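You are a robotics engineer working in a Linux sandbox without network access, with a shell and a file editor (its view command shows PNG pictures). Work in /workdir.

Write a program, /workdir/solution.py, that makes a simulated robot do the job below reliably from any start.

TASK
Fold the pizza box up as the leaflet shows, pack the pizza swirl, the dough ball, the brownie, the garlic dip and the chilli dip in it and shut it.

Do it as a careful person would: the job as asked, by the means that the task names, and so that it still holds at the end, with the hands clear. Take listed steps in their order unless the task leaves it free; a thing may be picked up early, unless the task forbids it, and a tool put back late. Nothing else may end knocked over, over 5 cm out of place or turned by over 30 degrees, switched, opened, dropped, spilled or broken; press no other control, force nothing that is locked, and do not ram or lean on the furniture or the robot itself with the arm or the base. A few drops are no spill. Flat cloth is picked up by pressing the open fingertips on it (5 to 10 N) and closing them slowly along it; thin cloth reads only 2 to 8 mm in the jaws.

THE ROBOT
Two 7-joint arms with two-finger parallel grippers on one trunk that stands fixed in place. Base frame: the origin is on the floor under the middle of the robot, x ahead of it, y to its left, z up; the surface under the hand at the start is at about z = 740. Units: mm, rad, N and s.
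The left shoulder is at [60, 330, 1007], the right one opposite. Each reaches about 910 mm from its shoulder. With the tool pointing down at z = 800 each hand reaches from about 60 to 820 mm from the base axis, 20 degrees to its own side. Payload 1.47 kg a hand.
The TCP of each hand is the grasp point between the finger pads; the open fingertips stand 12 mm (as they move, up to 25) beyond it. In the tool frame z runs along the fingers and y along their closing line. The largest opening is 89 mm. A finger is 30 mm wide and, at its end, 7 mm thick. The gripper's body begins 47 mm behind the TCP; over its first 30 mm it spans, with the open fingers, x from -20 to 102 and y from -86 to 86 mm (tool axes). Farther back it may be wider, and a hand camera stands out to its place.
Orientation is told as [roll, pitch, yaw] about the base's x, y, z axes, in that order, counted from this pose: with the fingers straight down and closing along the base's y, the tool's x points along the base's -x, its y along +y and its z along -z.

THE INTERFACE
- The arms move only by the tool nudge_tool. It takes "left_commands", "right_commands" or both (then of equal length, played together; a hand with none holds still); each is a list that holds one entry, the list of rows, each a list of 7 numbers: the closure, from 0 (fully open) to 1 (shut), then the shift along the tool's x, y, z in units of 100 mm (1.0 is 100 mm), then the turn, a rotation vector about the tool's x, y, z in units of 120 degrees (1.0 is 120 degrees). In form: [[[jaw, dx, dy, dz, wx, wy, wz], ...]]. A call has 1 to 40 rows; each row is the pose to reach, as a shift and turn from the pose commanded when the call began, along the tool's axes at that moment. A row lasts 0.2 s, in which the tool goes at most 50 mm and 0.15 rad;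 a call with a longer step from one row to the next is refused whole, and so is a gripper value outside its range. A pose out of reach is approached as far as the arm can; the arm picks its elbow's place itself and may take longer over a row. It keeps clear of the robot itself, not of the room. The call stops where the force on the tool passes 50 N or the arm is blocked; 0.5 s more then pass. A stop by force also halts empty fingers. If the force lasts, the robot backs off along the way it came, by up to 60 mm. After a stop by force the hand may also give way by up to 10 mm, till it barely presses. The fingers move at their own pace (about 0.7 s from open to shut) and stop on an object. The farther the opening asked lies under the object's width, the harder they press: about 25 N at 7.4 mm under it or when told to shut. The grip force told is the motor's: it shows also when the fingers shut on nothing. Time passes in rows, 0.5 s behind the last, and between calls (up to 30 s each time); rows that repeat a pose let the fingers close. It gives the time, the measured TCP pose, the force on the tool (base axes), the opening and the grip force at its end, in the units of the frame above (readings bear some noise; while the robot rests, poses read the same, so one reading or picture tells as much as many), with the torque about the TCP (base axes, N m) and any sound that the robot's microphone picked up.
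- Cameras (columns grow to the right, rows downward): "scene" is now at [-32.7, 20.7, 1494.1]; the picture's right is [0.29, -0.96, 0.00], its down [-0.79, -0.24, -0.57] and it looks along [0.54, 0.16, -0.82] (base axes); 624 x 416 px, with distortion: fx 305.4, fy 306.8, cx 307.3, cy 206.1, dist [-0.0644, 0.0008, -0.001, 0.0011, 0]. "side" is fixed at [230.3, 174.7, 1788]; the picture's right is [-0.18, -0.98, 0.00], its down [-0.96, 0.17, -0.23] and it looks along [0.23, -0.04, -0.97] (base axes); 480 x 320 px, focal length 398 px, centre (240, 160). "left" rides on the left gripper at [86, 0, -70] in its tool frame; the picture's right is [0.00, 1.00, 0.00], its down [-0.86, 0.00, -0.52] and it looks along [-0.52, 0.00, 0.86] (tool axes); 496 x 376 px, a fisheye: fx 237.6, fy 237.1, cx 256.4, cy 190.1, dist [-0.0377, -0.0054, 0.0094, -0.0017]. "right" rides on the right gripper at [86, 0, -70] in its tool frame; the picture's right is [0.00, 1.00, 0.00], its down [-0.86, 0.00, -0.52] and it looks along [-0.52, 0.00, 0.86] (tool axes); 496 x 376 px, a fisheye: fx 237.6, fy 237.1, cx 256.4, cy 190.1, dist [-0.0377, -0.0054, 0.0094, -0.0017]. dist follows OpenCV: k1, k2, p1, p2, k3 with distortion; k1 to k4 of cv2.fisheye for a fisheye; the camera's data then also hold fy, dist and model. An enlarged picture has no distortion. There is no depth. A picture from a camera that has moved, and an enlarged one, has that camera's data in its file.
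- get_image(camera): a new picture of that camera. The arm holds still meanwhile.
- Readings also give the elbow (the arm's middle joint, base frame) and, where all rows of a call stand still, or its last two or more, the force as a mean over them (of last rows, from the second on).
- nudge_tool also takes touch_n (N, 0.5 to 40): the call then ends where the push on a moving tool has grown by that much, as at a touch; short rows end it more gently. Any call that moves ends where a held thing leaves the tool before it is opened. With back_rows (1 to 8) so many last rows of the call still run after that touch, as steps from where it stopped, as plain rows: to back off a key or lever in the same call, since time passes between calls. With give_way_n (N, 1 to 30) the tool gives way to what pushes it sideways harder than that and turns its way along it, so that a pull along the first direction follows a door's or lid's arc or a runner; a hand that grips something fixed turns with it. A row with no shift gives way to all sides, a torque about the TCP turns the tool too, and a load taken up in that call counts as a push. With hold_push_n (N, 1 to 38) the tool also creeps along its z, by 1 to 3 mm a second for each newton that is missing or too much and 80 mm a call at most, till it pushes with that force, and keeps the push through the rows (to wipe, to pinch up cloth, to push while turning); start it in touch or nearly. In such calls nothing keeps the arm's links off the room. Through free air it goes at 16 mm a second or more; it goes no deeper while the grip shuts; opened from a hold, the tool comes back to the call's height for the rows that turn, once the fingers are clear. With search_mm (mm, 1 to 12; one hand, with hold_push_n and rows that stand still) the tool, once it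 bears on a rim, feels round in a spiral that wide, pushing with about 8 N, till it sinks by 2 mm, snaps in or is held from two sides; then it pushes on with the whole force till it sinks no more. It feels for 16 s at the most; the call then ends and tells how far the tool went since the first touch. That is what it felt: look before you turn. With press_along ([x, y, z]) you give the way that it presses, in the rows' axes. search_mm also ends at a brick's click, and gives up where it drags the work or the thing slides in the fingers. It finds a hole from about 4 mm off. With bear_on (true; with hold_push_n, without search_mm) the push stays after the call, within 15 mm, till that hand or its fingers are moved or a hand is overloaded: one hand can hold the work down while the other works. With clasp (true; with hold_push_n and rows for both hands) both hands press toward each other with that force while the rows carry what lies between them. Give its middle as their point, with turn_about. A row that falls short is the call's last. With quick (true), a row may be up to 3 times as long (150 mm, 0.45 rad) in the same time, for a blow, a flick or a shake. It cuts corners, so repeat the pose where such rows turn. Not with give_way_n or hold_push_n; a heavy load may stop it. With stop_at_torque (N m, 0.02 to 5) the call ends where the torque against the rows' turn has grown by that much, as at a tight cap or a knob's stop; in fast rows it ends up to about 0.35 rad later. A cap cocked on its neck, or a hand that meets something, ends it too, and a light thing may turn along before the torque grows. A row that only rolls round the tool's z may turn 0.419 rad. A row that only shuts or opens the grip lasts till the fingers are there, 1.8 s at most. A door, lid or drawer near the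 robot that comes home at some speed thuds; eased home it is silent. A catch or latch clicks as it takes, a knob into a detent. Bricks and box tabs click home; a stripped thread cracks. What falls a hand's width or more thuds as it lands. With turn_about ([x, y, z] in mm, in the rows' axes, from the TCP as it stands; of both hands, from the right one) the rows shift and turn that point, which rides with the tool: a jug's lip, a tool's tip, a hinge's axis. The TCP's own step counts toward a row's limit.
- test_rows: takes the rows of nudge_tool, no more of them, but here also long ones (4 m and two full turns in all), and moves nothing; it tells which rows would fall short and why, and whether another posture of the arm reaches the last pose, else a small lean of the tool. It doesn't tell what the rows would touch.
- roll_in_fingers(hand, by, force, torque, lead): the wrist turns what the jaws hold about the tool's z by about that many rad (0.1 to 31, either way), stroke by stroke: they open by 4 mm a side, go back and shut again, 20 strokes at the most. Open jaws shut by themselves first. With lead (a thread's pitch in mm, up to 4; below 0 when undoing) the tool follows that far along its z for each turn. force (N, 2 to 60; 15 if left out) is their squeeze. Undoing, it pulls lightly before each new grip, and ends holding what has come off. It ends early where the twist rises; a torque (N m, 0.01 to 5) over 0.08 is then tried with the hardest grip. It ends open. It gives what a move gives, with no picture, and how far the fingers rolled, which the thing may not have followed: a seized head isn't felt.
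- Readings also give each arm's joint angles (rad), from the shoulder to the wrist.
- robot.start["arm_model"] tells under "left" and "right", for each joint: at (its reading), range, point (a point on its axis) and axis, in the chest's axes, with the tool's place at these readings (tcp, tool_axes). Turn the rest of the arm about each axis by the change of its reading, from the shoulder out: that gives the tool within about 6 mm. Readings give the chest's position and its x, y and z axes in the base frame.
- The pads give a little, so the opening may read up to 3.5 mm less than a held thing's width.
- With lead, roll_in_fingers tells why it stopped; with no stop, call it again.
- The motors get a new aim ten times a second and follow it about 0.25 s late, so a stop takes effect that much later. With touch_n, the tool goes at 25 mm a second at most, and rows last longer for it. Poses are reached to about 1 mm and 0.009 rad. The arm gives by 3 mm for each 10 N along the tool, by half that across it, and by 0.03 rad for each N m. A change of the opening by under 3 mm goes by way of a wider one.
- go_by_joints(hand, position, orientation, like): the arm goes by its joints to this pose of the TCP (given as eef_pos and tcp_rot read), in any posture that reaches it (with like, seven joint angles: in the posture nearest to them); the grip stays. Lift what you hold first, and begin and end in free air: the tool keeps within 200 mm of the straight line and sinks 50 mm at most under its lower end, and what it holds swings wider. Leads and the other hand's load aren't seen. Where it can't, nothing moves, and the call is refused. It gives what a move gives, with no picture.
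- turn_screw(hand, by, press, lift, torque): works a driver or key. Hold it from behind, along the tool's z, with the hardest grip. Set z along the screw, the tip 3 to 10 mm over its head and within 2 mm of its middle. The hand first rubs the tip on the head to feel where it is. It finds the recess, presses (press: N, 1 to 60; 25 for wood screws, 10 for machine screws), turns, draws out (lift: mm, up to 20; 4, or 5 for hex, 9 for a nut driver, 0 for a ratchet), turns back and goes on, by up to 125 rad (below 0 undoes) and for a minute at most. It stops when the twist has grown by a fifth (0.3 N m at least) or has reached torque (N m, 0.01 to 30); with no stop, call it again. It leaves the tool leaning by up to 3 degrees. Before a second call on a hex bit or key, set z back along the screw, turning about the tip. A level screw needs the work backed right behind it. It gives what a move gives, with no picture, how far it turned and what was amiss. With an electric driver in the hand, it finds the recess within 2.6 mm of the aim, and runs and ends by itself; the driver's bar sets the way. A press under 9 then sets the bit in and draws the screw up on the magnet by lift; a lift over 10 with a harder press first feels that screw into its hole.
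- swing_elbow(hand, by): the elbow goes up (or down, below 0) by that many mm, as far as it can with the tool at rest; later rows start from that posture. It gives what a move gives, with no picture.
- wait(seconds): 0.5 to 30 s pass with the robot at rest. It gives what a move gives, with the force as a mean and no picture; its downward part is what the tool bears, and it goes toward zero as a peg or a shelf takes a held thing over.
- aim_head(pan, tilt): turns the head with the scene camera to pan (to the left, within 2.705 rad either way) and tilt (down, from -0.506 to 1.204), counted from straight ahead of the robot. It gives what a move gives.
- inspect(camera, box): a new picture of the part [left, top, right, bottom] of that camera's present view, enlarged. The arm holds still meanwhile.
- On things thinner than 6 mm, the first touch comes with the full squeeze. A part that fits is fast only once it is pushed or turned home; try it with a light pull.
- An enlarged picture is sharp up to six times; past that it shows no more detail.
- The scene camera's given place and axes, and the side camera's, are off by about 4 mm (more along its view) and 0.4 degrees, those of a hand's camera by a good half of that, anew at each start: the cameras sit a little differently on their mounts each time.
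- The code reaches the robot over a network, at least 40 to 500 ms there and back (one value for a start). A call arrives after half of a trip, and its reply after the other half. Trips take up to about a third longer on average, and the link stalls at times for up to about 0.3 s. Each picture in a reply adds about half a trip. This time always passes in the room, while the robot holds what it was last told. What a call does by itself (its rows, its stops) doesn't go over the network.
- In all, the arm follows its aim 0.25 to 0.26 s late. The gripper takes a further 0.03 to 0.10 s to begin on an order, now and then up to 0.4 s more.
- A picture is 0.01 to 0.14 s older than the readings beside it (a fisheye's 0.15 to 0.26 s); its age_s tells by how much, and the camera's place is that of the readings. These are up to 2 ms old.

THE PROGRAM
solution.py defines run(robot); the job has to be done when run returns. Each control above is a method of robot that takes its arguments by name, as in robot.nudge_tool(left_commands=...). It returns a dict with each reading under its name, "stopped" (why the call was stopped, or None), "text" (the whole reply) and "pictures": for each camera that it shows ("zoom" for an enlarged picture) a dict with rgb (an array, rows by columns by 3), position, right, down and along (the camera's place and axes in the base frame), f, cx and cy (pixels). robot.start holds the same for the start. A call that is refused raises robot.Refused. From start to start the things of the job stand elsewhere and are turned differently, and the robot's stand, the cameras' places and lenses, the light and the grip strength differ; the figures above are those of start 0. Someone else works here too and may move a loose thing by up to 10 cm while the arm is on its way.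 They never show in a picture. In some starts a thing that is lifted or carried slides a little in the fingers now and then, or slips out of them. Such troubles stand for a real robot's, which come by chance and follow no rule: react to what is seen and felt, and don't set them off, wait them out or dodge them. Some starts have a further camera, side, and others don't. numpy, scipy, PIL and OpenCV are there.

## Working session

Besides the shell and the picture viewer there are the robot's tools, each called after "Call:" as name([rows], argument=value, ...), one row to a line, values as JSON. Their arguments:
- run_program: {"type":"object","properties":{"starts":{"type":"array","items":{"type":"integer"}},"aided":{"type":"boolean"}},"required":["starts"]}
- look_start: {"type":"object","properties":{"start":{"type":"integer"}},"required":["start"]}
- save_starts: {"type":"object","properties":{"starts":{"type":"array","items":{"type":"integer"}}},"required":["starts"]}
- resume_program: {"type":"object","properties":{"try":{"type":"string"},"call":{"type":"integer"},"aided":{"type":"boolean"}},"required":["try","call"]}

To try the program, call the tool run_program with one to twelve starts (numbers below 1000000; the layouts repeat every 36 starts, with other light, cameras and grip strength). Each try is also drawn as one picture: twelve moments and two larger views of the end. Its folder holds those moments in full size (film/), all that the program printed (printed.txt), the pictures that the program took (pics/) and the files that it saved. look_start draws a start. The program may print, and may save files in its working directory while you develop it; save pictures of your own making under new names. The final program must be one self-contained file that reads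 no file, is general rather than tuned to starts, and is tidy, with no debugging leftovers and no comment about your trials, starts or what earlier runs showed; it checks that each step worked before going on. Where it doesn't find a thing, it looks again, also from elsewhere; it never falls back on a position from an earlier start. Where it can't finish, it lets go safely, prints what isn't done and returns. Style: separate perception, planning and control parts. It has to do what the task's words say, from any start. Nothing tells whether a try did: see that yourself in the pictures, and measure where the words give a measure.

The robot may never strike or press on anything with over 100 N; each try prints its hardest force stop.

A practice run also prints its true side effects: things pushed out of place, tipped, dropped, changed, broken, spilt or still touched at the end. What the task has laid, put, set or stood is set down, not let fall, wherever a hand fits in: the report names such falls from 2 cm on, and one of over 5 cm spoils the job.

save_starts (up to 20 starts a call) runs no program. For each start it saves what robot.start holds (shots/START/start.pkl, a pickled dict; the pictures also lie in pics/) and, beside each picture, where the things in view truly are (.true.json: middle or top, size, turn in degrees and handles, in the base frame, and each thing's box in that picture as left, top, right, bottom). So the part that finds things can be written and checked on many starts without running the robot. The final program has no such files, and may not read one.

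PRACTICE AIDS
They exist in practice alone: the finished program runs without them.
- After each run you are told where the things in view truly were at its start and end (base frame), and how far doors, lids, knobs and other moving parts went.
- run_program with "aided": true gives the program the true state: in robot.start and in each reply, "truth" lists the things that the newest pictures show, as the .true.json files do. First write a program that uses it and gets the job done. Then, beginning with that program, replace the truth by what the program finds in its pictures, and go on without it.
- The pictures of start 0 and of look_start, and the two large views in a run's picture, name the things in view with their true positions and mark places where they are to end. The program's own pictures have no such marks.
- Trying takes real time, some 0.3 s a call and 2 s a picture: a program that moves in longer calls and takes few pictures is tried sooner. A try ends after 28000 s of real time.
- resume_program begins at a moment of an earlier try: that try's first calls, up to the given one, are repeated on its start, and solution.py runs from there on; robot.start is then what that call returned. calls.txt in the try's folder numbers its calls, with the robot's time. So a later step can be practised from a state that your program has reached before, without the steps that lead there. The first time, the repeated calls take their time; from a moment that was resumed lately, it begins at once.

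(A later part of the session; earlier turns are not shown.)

```bash
cd /workdir; head -40 runs/049_start2/printed.txt | cut -c1-200; sed -n '/== 3/,/== 4/p' runs/049_start2/calls_log.txt | cut -c1-210
```

```text
== 2 fold up the side walls (call 31, t=38, real 0)
  look#41 t=55 [476.2 120.6   0.7] moved [ 0.5  0.1 -0. ] err [ 0.2 -0.4 -0.3] tilt 0 
  look#61 t=91 [474.  120.6   0.7] moved [-2.3  0.1 -0. ] err [-0.  -0.4 -0.3] tilt 0 Fs=92 Ffe=-36 Fbe=-36
   fold far side 7.5 118 130
  look#71 t=108 [473.9 120.5   0.8] moved [-0.  -0.2  0. ] err [-0.1 -0.5 -0.2] tilt 0 Fs=92 Ffe=-36 Fbe=-36
  look#91 t=144 [476.6 119.8   1.4] moved [ 2.7 -0.7  0.7] err [ 0.6 -0.2  0.4] tilt 0 Fs=92 Ns=91 Ffe=-36 Nfe=-28 Fbe=-36 Nbe=-28
   fold near side 9.2 80 130
== 3 fold in the ears (call 91, t=144, real 192)
  look#99 t=167 [476.6 120.    1.5] moved [-0.   0.2  0.1] err [ 0.6 -0.   0.5] tilt 0 Fs=92 Ns=88 Ffe=-36 Nfe=-28 Fbe=-36 Nbe=92
   ear near back ear 2.2 (np.int64(90), np.int64(130))
  look#109 t=180 [476.5 120.    1.3] moved [-0.1  0.  -0.1] err [0.5 0.  0.3] tilt 0 Fs=92 Ns=87 Ffe=-36 Nfe=-28 Fbe=-36 Nbe=92
  look#117 t=200 [476.2 120.1   1.4] moved [-0.2  0.1  0.1] err [0.2 0.1 0.4] tilt 0 Fs=84 Ns=87 Ffe=-36 Nfe=-28 Fbe=88 Nbe=92
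   ear far back ear 2.0 (np.int64(0), np.int64(130))
  look#125 t=223 [479.7 118.5  -0.5] moved [ 3.5 -1.6 -1.9] err [-0.3 -0.5 -0.5] tilt 0 Fs=56 Ns=87 Ffe=-6 Nfe=-28 Fbe=88 Nbe=92
   ear far front ear 0.1 (np.int64(98), np.int64(130))
  look#133 t=245 [479.3 118.3  -0.5] moved [-0.4 -0.2  0. ] err [ 0.3  0.3 -0.5] tilt 0 Fs=56 Ns=86 Ffe=-6 Nfe=88 Fbe=88 Nbe=92
   ear near front ear 0.6 (np.int64(54), np.int64(130))
== 4 fold up the front wall and lock its tabs (call 133, t=245, real 398)
  look#136 t=245 [479.5 118.3  -0.5] moved [ 0.2 -0.  -0. ] err [ 0.5  0.3 -0.5] tilt 0 Fs=56 Ns=86 Ffe=-6 Nfe=88 Fbe=88 Nbe=92
  look#151 t=275 [479.5 116.4  -0.8] moved [ 0.  -1.9 -0.3] err [ 0.5 -0.6  0.2] tilt 0 Fs=57 Ns=86 Ffe=-6 Nfe=88 Fbe=88 Nbe=92 f1=42 f2=7 f3=18
   front (np.int64(40), np.int64(44))
   seat 20 [24.8 93.6 23.3  9.3] [-5.2  2.7  9.8] 0
   seat 17 [24.9 93.6 23.2  9.3] [-8.5  4.3 15.6] 0
   seat 14 [25.1 93.4 22.2  9.3] [-10.3   4.1  20.9] 0
   seat 11 [25.6 93.5 21.4  9.3] [-10.7   5.9  26.3] 0
   seat 8 [25.7 93.5 21.   9.3] [-11.6   6.   31. ] 0
   seat 5 [26.2 93.4 20.3  9.3] [-12.8   7.   37.3] 0
   seat 2 [25.9 93.5 19.1  9.8] [-14.1   7.5  40.8] 0
  look#168 t=304 [480.1 116.6  -1.2] moved [ 0.6  0.1 -0.4] err [ 0.1 -0.4 -0.2] tilt 0 Fs=57 Ns=89 Ffe=-6 Nfe=90 Fbe=88 Nbe=92 f1=90 f2=82 f3=97
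   front (np.int64(88), np.int64(130))
== 5 slide the box to where the lid can be folded (call 171, t=315, real 525)
  look#174 t=315 [480.  116.1  -1.2] moved [-0.1 -0.5  0. ] err [-0.   0.1 -0.2] tilt 0 Fs=57 Ns=89 Ffe=-6 Nfe=90 Fbe=88 Nbe=92 f1=90 f2=82 f3=97
  look#185 t=330 [456.5 153.1  -0.3] moved [ 8.5 -6.9 -0.3] err [ 0.5  0.1 -0.3] tilt 0 Fs=57 Ns=89 Ffe=-6 Nfe=90 Fbe=88 Nbe=92 f1=90 f2=82 f3=97
  look#196 t=342 [450.4 158.5  -0.3] moved [ 2.4 -1.5 -0.3] err [ 0.4 -0.5 -0.3] tilt 0 Fs=57 Ns=89 Ffe=-6 Nfe=90 Fbe=88 Nbe=92 f1=90 f2=82 f3=97
== 6 fold up the back wall (call 196, t=342, real 574)
  look#205 t=352 [450.6 158.2  -0.3] moved [ 0.2 -0.3  0. ] err [ 0.6 -0.8 -0.3] tilt 0 Fs=57 Ns=89 Ffe=-6 Nfe=90 Fbe=88 Nbe=92 f1=90 f2=82 f3=97
  look#217 t=377 [451.4 160.8   0.1] moved [0.8 2.5 0.4] err [ 0.4 -1.2  0.1] tilt 0 Fs=57 Ns=89 Ffe=-6 Nfe=90 Fbe=88 Nbe=92 f1=90 f2=82 f3=97 k1=74 k2=6 k3=2
   back (np.int64(90), np.int64(98))
  look#221 t=384 [451.3 160.8   0.1] moved [-0.1  0.1 -0. ] err [ 0.3 -1.2  0.1] tilt 0 Fs=57 Ns=89 Ffe=-6 Nfe=90 Fbe=88 Nbe=92 f1=90 f2=82 f3=97 k1=74 k2=6
   back (np.int64(22), np.int64(24))
== 3 fold in the ears
92 t=149 fold_ears>fold_ear>travel | L(still) n0 [44.9  1.   6.4] y-181 l[16.  0.] w0.3 F[ 3.5 -1.4 26.9] | R n16 [-132.3 -128.6   85.4] y0 l[ 0. -8.] w0.2 F[ 0.2 -0.3  0.6] Fs=92 Ns=91 Ffe=-36 Nfe=-28 Fbe=-36 
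93 t=150 fold_ears>fold_ear | L(still) n0 [44.9  1.1  6.4] y-181 l[16.  0.] w0.3 F[ 3.4 -1.  27.5] | R n3 [-132.2 -128.4   13.3] y0 l[ 0. -8.] w0.2 F[ 0.7  0.2 -0.5] Fs=92 Ns=91 Ffe=-36 Nfe=-28 Fbe=-36 Nbe=-28
94 t=158 fold_ears>fold_ear | L(still) n0 [44.8  1.1  6.4] y-181 l[16.  0.] w0.3 F[ 4.4 -0.7 27.9] | R n36 [-59.1 -70.4  13.9] y-0 l[-10.  -8.] w0.2 F[0.  0.2 2.9] Fs=92 Ns=90 Ffe=-36 Nfe=-28 Fbe=-36 Nbe=157
95 t=163 fold_ears>fold_ear>wait | L(still) n0 [44.7  1.1  6.4] y-181 l[16.  0.] w0.3 F[ 3.1 -1.  27.4] Fs=92 Ns=90 Ffe=-36 Nfe=-28 Fbe=-36 Nbe=157
96 t=167 fold_ears>fold_ear | L(still) n0 [44.7  1.1  6.4] y-181 l[16.  0.] w0.3 F[ 3.5 -0.4 27.2] | R n16 [ -73.2 -144.8   84.4] y0 l[-8. -8.] w0.2 F[ 0.3 -0.1 -0.5] Fs=92 Ns=88 Ffe=-36 Nfe=-28 Fbe=-36 Nbe=92
  look#99 t=167 [476.6 120.    1.5] moved [-0.   0.2  0.1] err [ 0.6 -0.   0.5] tilt 0 Fs=92 Ns=88 Ffe=-36 Nfe=-28 Fbe=-36 Nbe=92
100 t=170 fold_ears>let_go | L n6 [45.1  1.9 15.1] y-181 l[18. -0.] w0.3 F[-0.7  0.2  0.3] Fs=92 Ns=87 Ffe=-36 Nfe=-28 Fbe=-36 Nbe=92
101 t=172 fold_ears>travel | L n6 [135.4 -40.5  90.5] y-180 l[ 0. -0.] w0.3 F[-0.4  0.8 -0.1] Fs=92 Ns=87 Ffe=-36 Nfe=-28 Fbe=-36 Nbe=92
102 t=174 fold_ears>hold>travel | R n7 [ -8.7 -29.3  42.7] y0 l[-15. -10.] w0.2 F[0.  0.1 0.6] Fs=92 Ns=87 Ffe=-36 Nfe=-28 Fbe=-36 Nbe=92
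103 t=175 fold_ears>hold>hold_down>touch_down | R n1 [ -9.8 -30.5  11.7] y-0 l[-15. -10.] w0.2 F[ 0.1 -0.2  0. ] Fs=92 Ns=87 Ffe=-36 Nfe=-28 Fbe=-36 Nbe=92
104 t=176 fold_ears>hold>hold_down>touch_down | R n8 [-10.6 -30.4   7.4] y-0 l[-15. -10.] w0.2 F[ 0.8 -0.6  0.3] Fs=92 Ns=87 Ffe=-36 Nfe=-28 Fbe=-36 Nbe=92
      ! stopped in row 4 (right hand): the force on the tool changed by as much as was asked; the commanded pose now lies on the row's line, as far along as the tool got
105 t=178 fold_ears>hold>hold_down | R n7 [-10.7 -30.7   6.9] y-0 l[-16. -11.] w0.2 F[-0.7  1.8 19.5] Fs=92 Ns=87 Ffe=-36 Nfe=-28 Fbe=-36 Nbe=92
106 t=180 fold_ears>hold>hold_down | R n6 [-10.8 -30.7   6.9] y-0 l[-16. -12.] w0.2 F[ 1.2  0.9 32.3] Fs=92 Ns=87 Ffe=-36 Nfe=-28 Fbe=-36 Nbe=92
  look#109 t=180 [476.5 120.    1.3] moved [-0.1  0.  -0.1] err [0.5 0.  0.3] tilt 0 Fs=92 Ns=87 Ffe=-36 Nfe=-28 Fbe=-36 Nbe=92
110 t=182 fold_ears>fold_ear>travel | L n5 [ 131. -128.   85.] y-180 l[ 0. -8.] w0.3 F[-0.2  0.6 -0.2] | R(still) n0 [-10.6 -30.8   6.9] y-0 l[-17. -12.] w0.2 F[ 0.1  0.8 31.9] Fs=92 Ns=87 Ffe=-36 Nfe=-28 Fbe=-
111 t=183 fold_ears>fold_ear | L n3 [ 133.3 -129.1   18.8] y-180 l[-0. -8.] w0.3 F[ 0.9 -0.   2.4] | R(still) n0 [-10.7 -30.9   6.9] y-0 l[-17. -12.] w0.2 F[ 1.7  1.  32.3] Fs=84 Ns=87 Ffe=-36 Nfe=-28 Fbe=-24 N
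112 t=191 fold_ears>fold_ear | L n36 [ 58.4 -69.3  15.5] y-180 l[10. -8.] w0.3 F[-0.6 -0.5  1.2] | R(still) n0 [-10.7 -30.9   6.9] y0 l[-16. -12.] w0.2 F[ 0.9  0.4 31.8] Fs=86 Ns=87 Ffe=-36 Nfe=-28 Fbe=151 Nbe=
113 t=197 fold_ears>fold_ear>wait | R(still) n0 [-10.7 -30.9   6.9] y0 l[-16. -12.] w0.2 F[ 0.9  0.3 33.4] Fs=86 Ns=87 Ffe=-36 Nfe=-28 Fbe=151 Nbe=92
114 t=200 fold_ears>fold_ear | L n16 [  72.8 -145.5   84.7] y-180 l[ 8. -8.] w0.3 F[-0.3  0.5 -0.2] | R(still) n0 [-10.7 -30.9   6.9] y0 l[-16. -12.] w0.2 F[ 1.4  0.9 33.5] Fs=84 Ns=87 Ffe=-36 Nfe=-28 Fbe=88 Nb
  look#117 t=200 [476.2 120.1   1.4] moved [-0.2  0.1  0.1] err [0.2 0.1 0.4] tilt 0 Fs=84 Ns=87 Ffe=-36 Nfe=-28 Fbe=88 Nbe=92
118 t=204 fold_ears>fold_ear>travel | L n9 [132.6 127.4  84.9] y-180 l[0. 8.] w0.3 F[ 0.3 -0.  -0.8] | R(still) n0 [-10.6 -31.1   6.9] y-0 l[-17. -12.] w0.2 F[ 1.   0.2 32.5] Fs=84 Ns=87 Ffe=-36 Nfe=-28 Fbe=88 
119 t=206 fold_ears>fold_ear | L n3 [147.  124.9  46.7] y-180 l[-2.  8.] w0.3 F[ 0.8 -1.  43.5] | R(still) n0 [ -8.1 -31.8   8.3] y-0 l[-17. -12.] w0.2 F[ 4.1 -0.5 33.1] Fs=67 Ns=87 Ffe=-27 Nfe=-28 Fbe=88 Nbe=9
120 t=213 fold_ears>fold_ear | L n37 [60.  69.1 13.4] y-180 l[10.  8.] w0.3 F[ 0.1 -0.3  0.1] | R(still) n0 [ -8.3 -32.1   6.7] y-0 l[-17. -12.] w0.2 F[ 4.   0.4 32.7] Fs=55 Ns=87 Ffe=-6 Nfe=-28 Fbe=88 Nbe=92
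121 t=219 fold_ears>fold_ear>wait | R(still) n0 [ -8.4 -32.1   6.7] y-0 l[-17. -12.] w0.2 F[ 4.2  0.2 33.2] Fs=55 Ns=87 Ffe=-6 Nfe=-28 Fbe=88 Nbe=92
122 t=223 fold_ears>fold_ear | L n16 [ 73.6 144.5  85.1] y-180 l[8. 8.] w0.3 F[ 0.6 -0.2 -0.4] | R(still) n0 [ -8.4 -32.1   6.7] y-0 l[-17. -12.] w0.2 F[ 3.5 -0.4 32.2] Fs=56 Ns=87 Ffe=-6 Nfe=-28 Fbe=88 Nbe=92
  look#125 t=223 [479.7 118.5  -0.5] moved [ 3.5 -1.6 -1.9] err [-0.3 -0.5 -0.5] tilt 0 Fs=56 Ns=87 Ffe=-6 Nfe=-28 Fbe=88 Nbe=92
126 t=226 fold_ears>fold_ear>travel | L n7 [-132.1  128.    82.5] y-180 l[-0.  8.] w0.3 F[-0.3  0.5  0.3] | R(still) n0 [-10.9 -30.7   6.7] y2 l[-16. -12.] w0.2 F[ 3.6 -0.1 32.2] Fs=56 Ns=87 Ffe=-6 Nfe=-28 Fbe=
127 t=227 fold_ears>fold_ear | L n3 [-132.4  127.7   15.9] y-180 l[0. 8.] w0.3 F[ 0.9  0.4 -0.5] | R(still) n0 [-11.  -30.8   6.7] y2 l[-16. -12.] w0.2 F[ 3.2  0.4 32. ] Fs=56 Ns=87 Ffe=-6 Nfe=-26 Fbe=88 Nbe=92
128 t=235 fold_ears>fold_ear | L n37 [-59.2  70.2  14.3] y-180 l[-0.  8.] w0.3 F[0.4 0.8 0.4] | R(still) n0 [-11.  -30.8   6.7] y2 l[-16. -12.] w0.2 F[ 3.9  0.6 32.1] Fs=56 Ns=87 Ffe=-6 Nfe=150 Fbe=88 Nbe=92
129 t=241 fold_ears>fold_ear>wait | R(still) n0 [-11.1 -30.8   6.7] y2 l[-16. -12.] w0.2 F[ 2.  -1.1 31.8] Fs=56 Ns=86 Ffe=-6 Nfe=150 Fbe=88 Nbe=92
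130 t=245 fold_ears>fold_ear | L n16 [-73.2 145.9  85.1] y-180 l[-0.  8.] w0.3 F[-0.4  0.8  0.1] | R(still) n0 [-11.1 -30.8   6.7] y2 l[-16. -12.] w0.2 F[ 3.7  0.5 30.7] Fs=56 Ns=86 Ffe=-6 Nfe=88 Fbe=88 Nbe=92
  look#133 t=245 [479.3 118.3  -0.5] moved [-0.4 -0.2  0. ] err [ 0.3  0.3 -0.5] tilt 0 Fs=56 Ns=86 Ffe=-6 Nfe=88 Fbe=88 Nbe=92
== 4 fold up the front wall and lock its tabs
```

View /workdir/runs/049_start2/film.png

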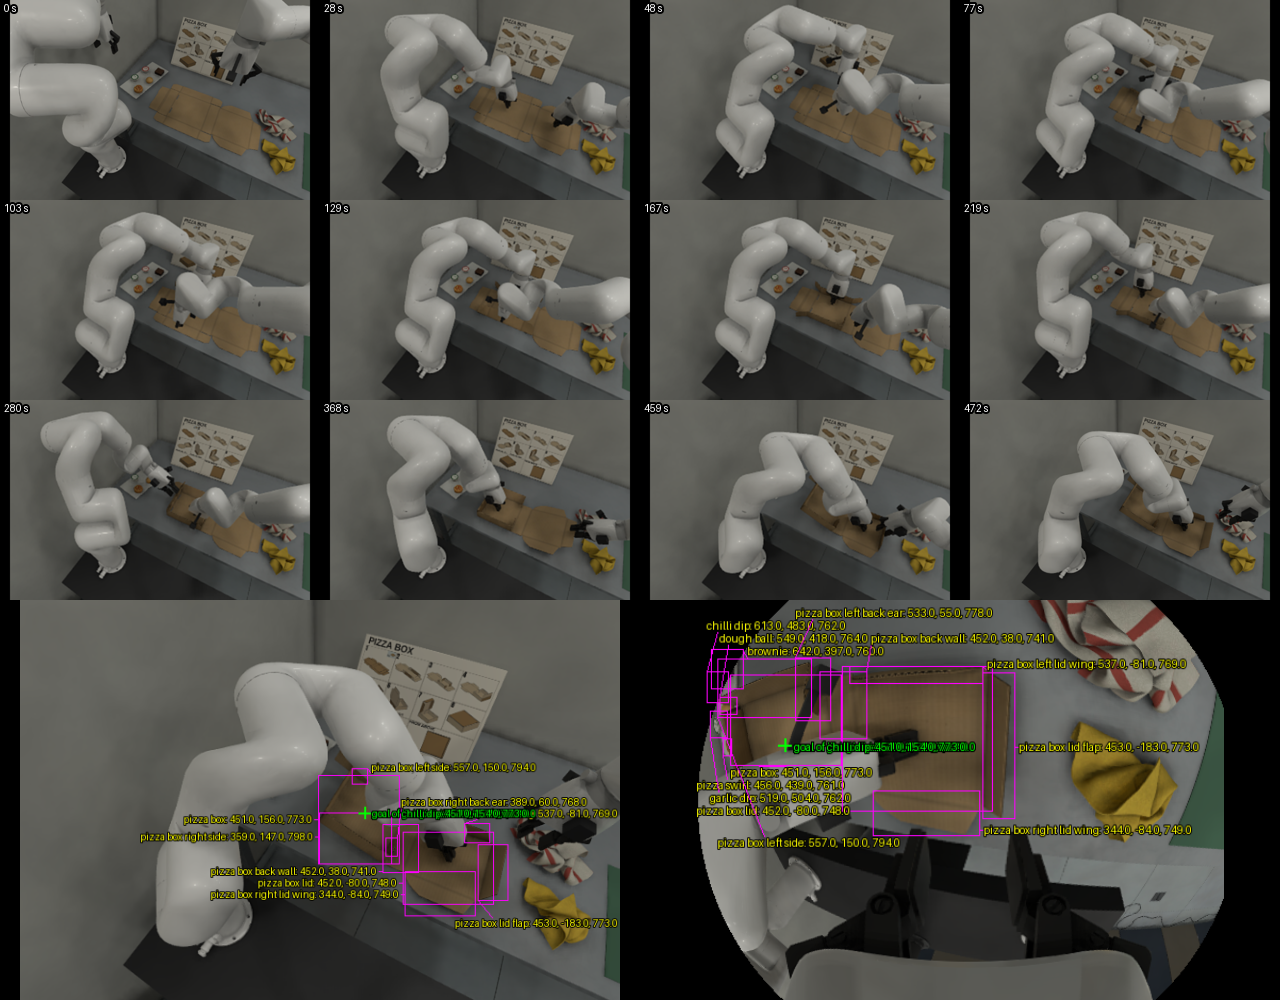

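```bash
cd /workdir; grep -h "fe=-\|be=-" runs/0[34]*/printed.txt | cut -c1-170 | head -24; grep -n "def ear" -A16 dev/lib*.py | tail -20 | cut -c1-260; sed -n '/== 2/,/== 3/p' runs/049_start2/calls_log.txt | grep -v "^ *!" | cut -c1-230 | sed -n 8,30p
```

```text
over w41 t=39 l 59.0 0.6 24.6 F 6.5 2.3 8.4 | Lbe=-16 Lfe=-16 Ls=142
over w42 t=40 l 58.3 0.6 22.3 F 8.3 2.5 9.8 | Lbe=-24 Lfe=-24 Ls=145
over w42 t=42 l 56.5 0.6 22.3 F 8.3 2.4 11.2 | Lbe=-28 Lfe=-29 Ls=147
over w42 t=44 l 56.3 0.8 21.2 F 8.6 3.3 11.2 | Lbe=-34 Lfe=-34 Ls=149
over w41 t=46 l 53.8 0.7 20.1 F 7.4 3.7 10.6 | Lbe=-48 Lfe=-48 Ls=152 @474,119,741
over w41 t=47 l 53.5 0.6 18.4 F 5.6 4.0 9.2 | Lbe=-57 Lfe=-57 Ls=154
rest w40 t=51 l 126.4 0.4 90.7 F -0.4 -0.4 0.4 | Lbe=-26 Lfe=-26 Ls=90
over w41 t=92 r -57.9 -0.3 28.6 F -11.3 -6.7 13.6 | Rbe=-16 Rfe=-16 Rs=142
over w41 t=94 r -57.8 -0.1 28.5 F -11.4 -6.6 13.2 | Rfe=-17
over w41 t=96 r -57.6 -0.0 28.5 F -11.0 -6.1 12.9 | Rbe=-17
over w41 t=99 r -57.5 0.6 25.8 F -14.1 -8.3 17.0 | Rbe=-24 Rfe=-25 Rs=145
over w41 t=101 r -57.5 0.7 25.6 F -13.4 -7.6 16.1 | Rbe=-26 Rfe=-26 Rs=146 @470,117,741
rest w40 t=105 r -125.5 -1.5 91.7 F 0.1 -0.3 -0.1 | Rbe=-10 Rfe=-10 Rs=86
  look#61 t=91 [474.  120.6   0.7] moved [-2.3  0.1 -0. ] err [-0.  -0.4 -0.3] tilt 0 Fs=92 Ffe=-36 Fbe=-36
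  look#71 t=108 [473.9 120.5   0.8] moved [-0.  -0.2  0. ] err [-0.1 -0.5 -0.2] tilt 0 Fs=92 Ffe=-36 Fbe=-36
  look#91 t=144 [476.6 119.8   1.4] moved [ 2.7 -0.7  0.7] err [ 0.6 -0.2  0.4] tilt 0 Fs=92 Ns=91 Ffe=-36 Nfe=-28 Fbe=-36 Nbe=-28
  look#99 t=167 [476.6 120.    1.5] moved [-0.   0.2  0.1] err [ 0.6 -0.   0.5] tilt 0 Fs=92 Ns=88 Ffe=-36 Nfe=-28 Fbe=-36 Nbe=92
  look#109 t=180 [476.5 120.    1.3] moved [-0.1  0.  -0.1] err [0.5 0.  0.3] tilt 0 Fs=92 Ns=87 Ffe=-36 Nfe=-28 Fbe=-36 Nbe=92
  look#117 t=200 [476.2 120.1   1.4] moved [-0.2  0.1  0.1] err [0.2 0.1 0.4] tilt 0 Fs=84 Ns=87 Ffe=-36 Nfe=-28 Fbe=88 Nbe=92
  look#125 t=223 [479.7 118.5  -0.5] moved [ 3.5 -1.6 -1.9] err [-0.3 -0.5 -0.5] tilt 0 Fs=56 Ns=87 Ffe=-6 Nfe=-28 Fbe=88 Nbe=92
  look#133 t=245 [479.3 118.3  -0.5] moved [-0.4 -0.2  0. ] err [ 0.3  0.3 -0.5] tilt 0 Fs=56 Ns=86 Ffe=-6 Nfe=88 Fbe=88 Nbe=92
  look#136 t=245 [479.5 118.3  -0.5] moved [ 0.2 -0.  -0. ] err [ 0.5  0.3 -0.5] tilt 0 Fs=56 Ns=86 Ffe=-6 Nfe=88 Fbe=88 Nbe=92
  look#151 t=275 [479.5 116.4  -0.8] moved [ 0.  -1.9 -0.3] err [ 0.5 -0.6  0.2] tilt 0 Fs=57 Ns=86 Ffe=-6 Nfe=88 Fbe=88 Nbe=92 f1=42 f2=7 f3=18
  look#168 t=304 [480.1 116.6  -1.2] moved [ 0.6  0.1 -0.4] err [ 0.1 -0.4 -0.2] tilt 0 Fs=57 Ns=89 Ffe=-6 Nfe=90 Fbe=88 Nbe=92 f1=90 f2=82 f3=97
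dev/lib2.py:31:def ear(b,h,s,f,amax,T):
dev/lib2.py-32-    R=Rx(-8*f)@RS(h,10 if s==S[h] else 0)
dev/lib2.py-33-    def P(g,z=14):
dev/lib2.py-34-        u=V(-s*sind(g),f*cosd(g),0); n=V(s*cosd(g),f*sind(g),0)
dev/lib2.py-35-        return V(s*92,f*93.3,z)+35*u+n*(1.5+15*abs(n[0])+11*abs(n[1]))
dev/lib2.py-36-    b.path(h,[(P(0,85)+V(s*42,0,0),R,1),(P(0)+V(s*42,0,0),R,1),(P(0)+V(s*10,0,0),R,1)],v=30)
dev/lib2.py-37-    b.path(h,[(P(g),R,1) for g in range(0,amax+1,10)]+[(P(amax),R,1)]*2,v=8); b.st('ear',h); b.last=b.r.wait(seconds=T)
dev/lib2.py-38-    b.path(h,[(P(g),R,1) for g in range(amax,69,-10)]+[(P(70)+V(0,f*25,0),R,1),(P(70,85)+V(0,f*25,0),R,1)],v=15); pass
38 t=55 fold_sides>hold>hold_down | R n6 [-49.   -0.9   7.4] y-0 l[-19.  -1.] w0.0 F[-0.2  0.  31.6] 
  look#41 t=55 [476.2 120.6   0.7] moved [ 0.5  0.1 -0. ] err [ 0.2 -0.4 -0.3] tilt 0 
42 t=58 fold_sides>fold>lift>lift_edge>travel | L n5 [133.   -0.5  11.5] y-90 l[6. 0.] w40.0 F[ 0.4 -0.6  0.1] | R(still) n0 [-49.5  -1.    7.4] y-0 l[-19.  -1.] w0.0 F[ 0.7 -1.1 31.5] 
43 t=59 fold_sides>fold>lift>lift_edge | L n6 [130.1  -0.1   2.8] y-90 l[6. 0.] w40.0 F[0.  0.9 2.2] | R(still) n0 [-49.5  -1.    7.4] y-0 l[-19.  -1.] w0.0 F[-0.  -0.3 31.3] 
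44 t=62 fold_sides>fold>lift>lift_edge>push | L n12 [122.4  -1.9   2.2] y-90 l[4. 0.] w42.5 F[12.2  2.1  7.8] | R(still) n0 [-49.5  -1.    7.4] y-0 l[-19.  -1.] w0.0 F[ 0.3 -0.  31.8] 
45 t=64 fold_sides>fold>lift>lift_edge>push | L n6 [120.5  -1.8   8.8] y-90 l[ 7. -0.] w42.5 F[12.1 -0.4 -0.3] | R(still) n0 [-51.1  -1.    7.2] y-0 l[-19.  -1.] w0.0 F[-1.7 -1.4 33.2] Fs=6
46 t=66 fold_sides>fold>lift>lift_edge>push | L n6 [117.   -1.7  20.5] y-90 l[ 6. -0.] w42.5 F[12.5 -0.8 -1.1] | R(still) n0 [-51.4  -0.9   7.2] y-0 l[-19.  -1.] w0.0 F[-2.4 -1.5 33.4] Fs=20
47 t=68 fold_sides>fold>lift>lift_edge>push | L n6 [111.3  -1.9  30.9] y-90 l[6. 0.] w42.5 F[13.4 -0.1  3. ] | R(still) n0 [-51.6  -0.9   7.2] y-0 l[-19.  -1.] w0.0 F[-2.7 -2.3 32.9] Fs=32
48 t=69 fold_sides>fold>lift>lift_edge>push | L n6 [103.6  -1.7  40.4] y-90 l[ 6. -0.] w42.5 F[12.3  1.3  6.2] | R(still) n0 [-51.6  -0.9   7.3] y-0 l[-19.  -1.] w0.0 F[-2.1 -1.7 32.1] Fs=46
49 t=71 fold_sides>fold>release_edge | L n5 [131.2  -0.9  24.1] y-90 l[8. 0.] w40.0 F[-0.3  0.3  0.7] | R(still) n0 [-51.6  -0.9   7.3] y-0 l[-19.  -1.] w0.0 F[-2.  -1.2 32.9] Fs=20
50 t=72 fold_sides>fold>bend_over | L n3 [134.4  -0.3  12.7] y-90 l[20. -0.] w40.0 F[-0.4 -0.6  0.7] | R(still) n0 [-51.6  -0.9   7.3] y-0 l[-19.  -1.] w0.0 F[-2.3 -0.8 32.6] Fs=20
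51 t=77 fold_sides>fold>bend_over | L n21 [41.1 -0.2 34.2] y-90 l[19.  0.] w41.6 F[5.6 1.5 8.1] | R(still) n0 [-51.6  -0.9   7.3] y-0 l[-19.  -1.] w0.0 F[-2.5 -1.6 32.3] Fs=139 Ffe=-8 Fbe=-8
52 t=79 fold_sides>fold>bend_over | L n6 [40.2 -0.6 31. ] y-90 l[19.  0.] w41.5 F[7.2 0.5 9.4] | R(still) n0 [-51.6  -0.9   7.3] y-0 l[-19.  -1.] w0.0 F[-2.4 -1.5 31.8] Fs=143 Ffe=-18 Fbe=-18
53 t=80 fold_sides>fold>bend_over | L n6 [37.9 -0.3 29. ] y-90 l[18.  0.] w41.5 F[ 8.7 -0.2 10.8] | R(still) n0 [-51.6  -0.9   7.3] y-0 l[-19.  -1.] w0.0 F[-2.  -1.5 32. ] Fs=147 Ffe=-28 Fbe=-28
54 t=82 fold_sides>fold>bend_over | L n6 [36.6 -0.2 27.3] y-90 l[18.  0.] w41.5 F[ 8.5  0.9 10.9] | R(still) n0 [-51.7  -0.9   7.3] y-0 l[-19.  -1.] w0.0 F[-2.3 -1.2 32.6] Fs=150 Ffe=-39 Fbe=-38
55 t=84 fold_sides>fold>bend_over | L n6 [33.1 -0.3 24.5] y-90 l[19.  0.] w40.8 F[5.3 1.2 9.3] | R(still) n0 [-51.7  -0.8   7.3] y-0 l[-19.  -1.] w0.0 F[-1.8 -1.5 32.4] Fs=157 Ffe=-65 Fbe=-65
56 t=86 fold_sides>fold>bend_over | L n6 [32.8 -0.3 24.4] y-90 l[19.  0.] w40.8 F[ 4.9 -0.3  7.5] | R(still) n0 [-51.7  -0.8   7.3] y-0 l[-19.  -1.] w0.0 F[-2.5 -1.1 32.6] Fs=158 Ffe=-68 Fbe=-68
57 t=87 fold_sides>fold>bend_over | L n6 [33.7 -0.3 24. ] y-90 l[19.  0.] w40.8 F[4.3 0.2 6.4] | R(still) n0 [-51.7  -0.8   7.3] y-0 l[-19.  -1.] w0.0 F[-2.9 -0.8 32.9] Fs=157 Ffe=-68 Fbe=-68
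58 t=91 fold_sides>fold>bend_over | L n16 [105.5  -0.8  94.3] y-90 l[12. -0.] w39.8 F[ 0.3  0.7 -0.6] | R(still) n0 [-51.7  -0.8   7.3] y-0 l[-19.  -1.] w0.0 F[-2.5 -0.9 31.9] Fs=92 Ffe=-36 Fbe=-36
  look#61 t=91 [474.  120.6   0.7] moved [-2.3  0.1 -0. ] err [-0.  -0.4 -0.3] tilt 0 Fs=92 Ffe=-36 Fbe=-36
62 t=95 fold_sides>let_go | R n7 [-48.7  -0.6  16.3] y-0 l[-18.   0.] w0.0 F[-0.4  0.  -0.6] Fs=92 Ffe=-36 Fbe=-36
63 t=99 fold_sides>travel | R n17 [-132.4    0.5   92.5] y-90 l[-6.  0.] w40.0 F[-0.5  0.6  0. ] Fs=92 Ffe=-36 Fbe=-36
64 t=102 fold_sides>hold>travel | L n16 [46.9 -0.2 42.5] y-180 l[18. -0.] w0.3 F[-0.2  0.7 -0.4] Fs=92 Ffe=-36 Fbe=-36
```

```bash
cd /workdir; ls runs/049_start2/pics | head -80 | tr '\n' ' '; cat dev/sheet.py
```

```text
037_right.json 037_right.png 038_scene.json 038_scene.png 048_zoom.json 048_zoom.png 049_left.json 049_left.png 050_right.json 050_right.png 074_zoom.json 074_zoom.png 075_left.json 075_left.png 076_right.json 076_right.png 086_zoom.json 086_zoom.png 087_left.json 087_left.png 089_right.json 089_right.png 112_zoom.json 112_zoom.png 113_left.json 113_left.png 114_right.json 114_right.png 122_zoom.json 122_zoom.png 123_left.json 123_left.png 124_right.json 124_right.png 133_zoom.json 133_zoom.png 134_left.json 134_left.png 135_right.json 135_right.png 142_zoom.json 142_zoom.png 143_left.json 143_left.png 144_right.json 144_right.png 152_zoom.json 152_zoom.png 153_left.json 153_left.png 154_right.json 154_right.png 161_zoom.json 161_zoom.png 162_left.json 162_left.png 163_right.json 163_right.png 164_zoom.json 164_zoom.png 165_left.json 165_left.png 166_right.json 166_right.png 181_zoom.json 181_zoom.png 182_left.json 182_left.png 183_right.json 183_right.png 200_zoom.json 200_zoom.png 201_left.json 201_left.png 202_right.json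 202_right.png 207_zoom.json 207_zoom.png 208_left.json 208_left.png import sys
from PIL import Image, ImageDraw
out=sys.argv[1]; nc=int(sys.argv[2]); w=int(sys.argv[3]); fs=sys.argv[4:]
ims=[Image.open(f).convert('RGB') for f in fs]
ims=[m.resize((w,int(m.height*w/m.width)),Image.LANCZOS) for m in ims]
h=max(m.height for m in ims)
W=Image.new('RGB',(w*nc,h*((len(ims)+nc-1)//nc)))
for i,m in enumerate(ims):
    ImageDraw.Draw(m).text((3,3),fs[i].split('/')[-1],fill=(255,255,0)); W.paste(m,(w*(i%nc),h*(i//nc)))
W.save(out)
```

```bash
cd /workdir; P=runs/049_start2/pics; python dev/sheet.py v.png 3 500 $P/074_zoom.png $P/075_left.png $P/076_right.png $P/142_zoom.png $P/143_left.png $P/144_right.png $P/152_zoom.png $P/153_left.png $P/154_right.png $P/200_zoom.png $P/201_left.png $P/202_right.png; cat $P/075_left.json | head -c 600; ls $P | grep -c true
```

```text
{"position": [601.4, 207.2, 926.7], "right": [0.9771, 0.0112, -0.2125], "down": [0.1197, -0.8546, 0.5053], "along": [-0.176, -0.5191, -0.8364], "f": 237.6, "cx": 256.4, "cy": 190.1, "fy": 237.1, "dist": [-0.0377, -0.0054, 0.0094, -0.0017], "model": "fisheye", "age_s": 0.213}0
```

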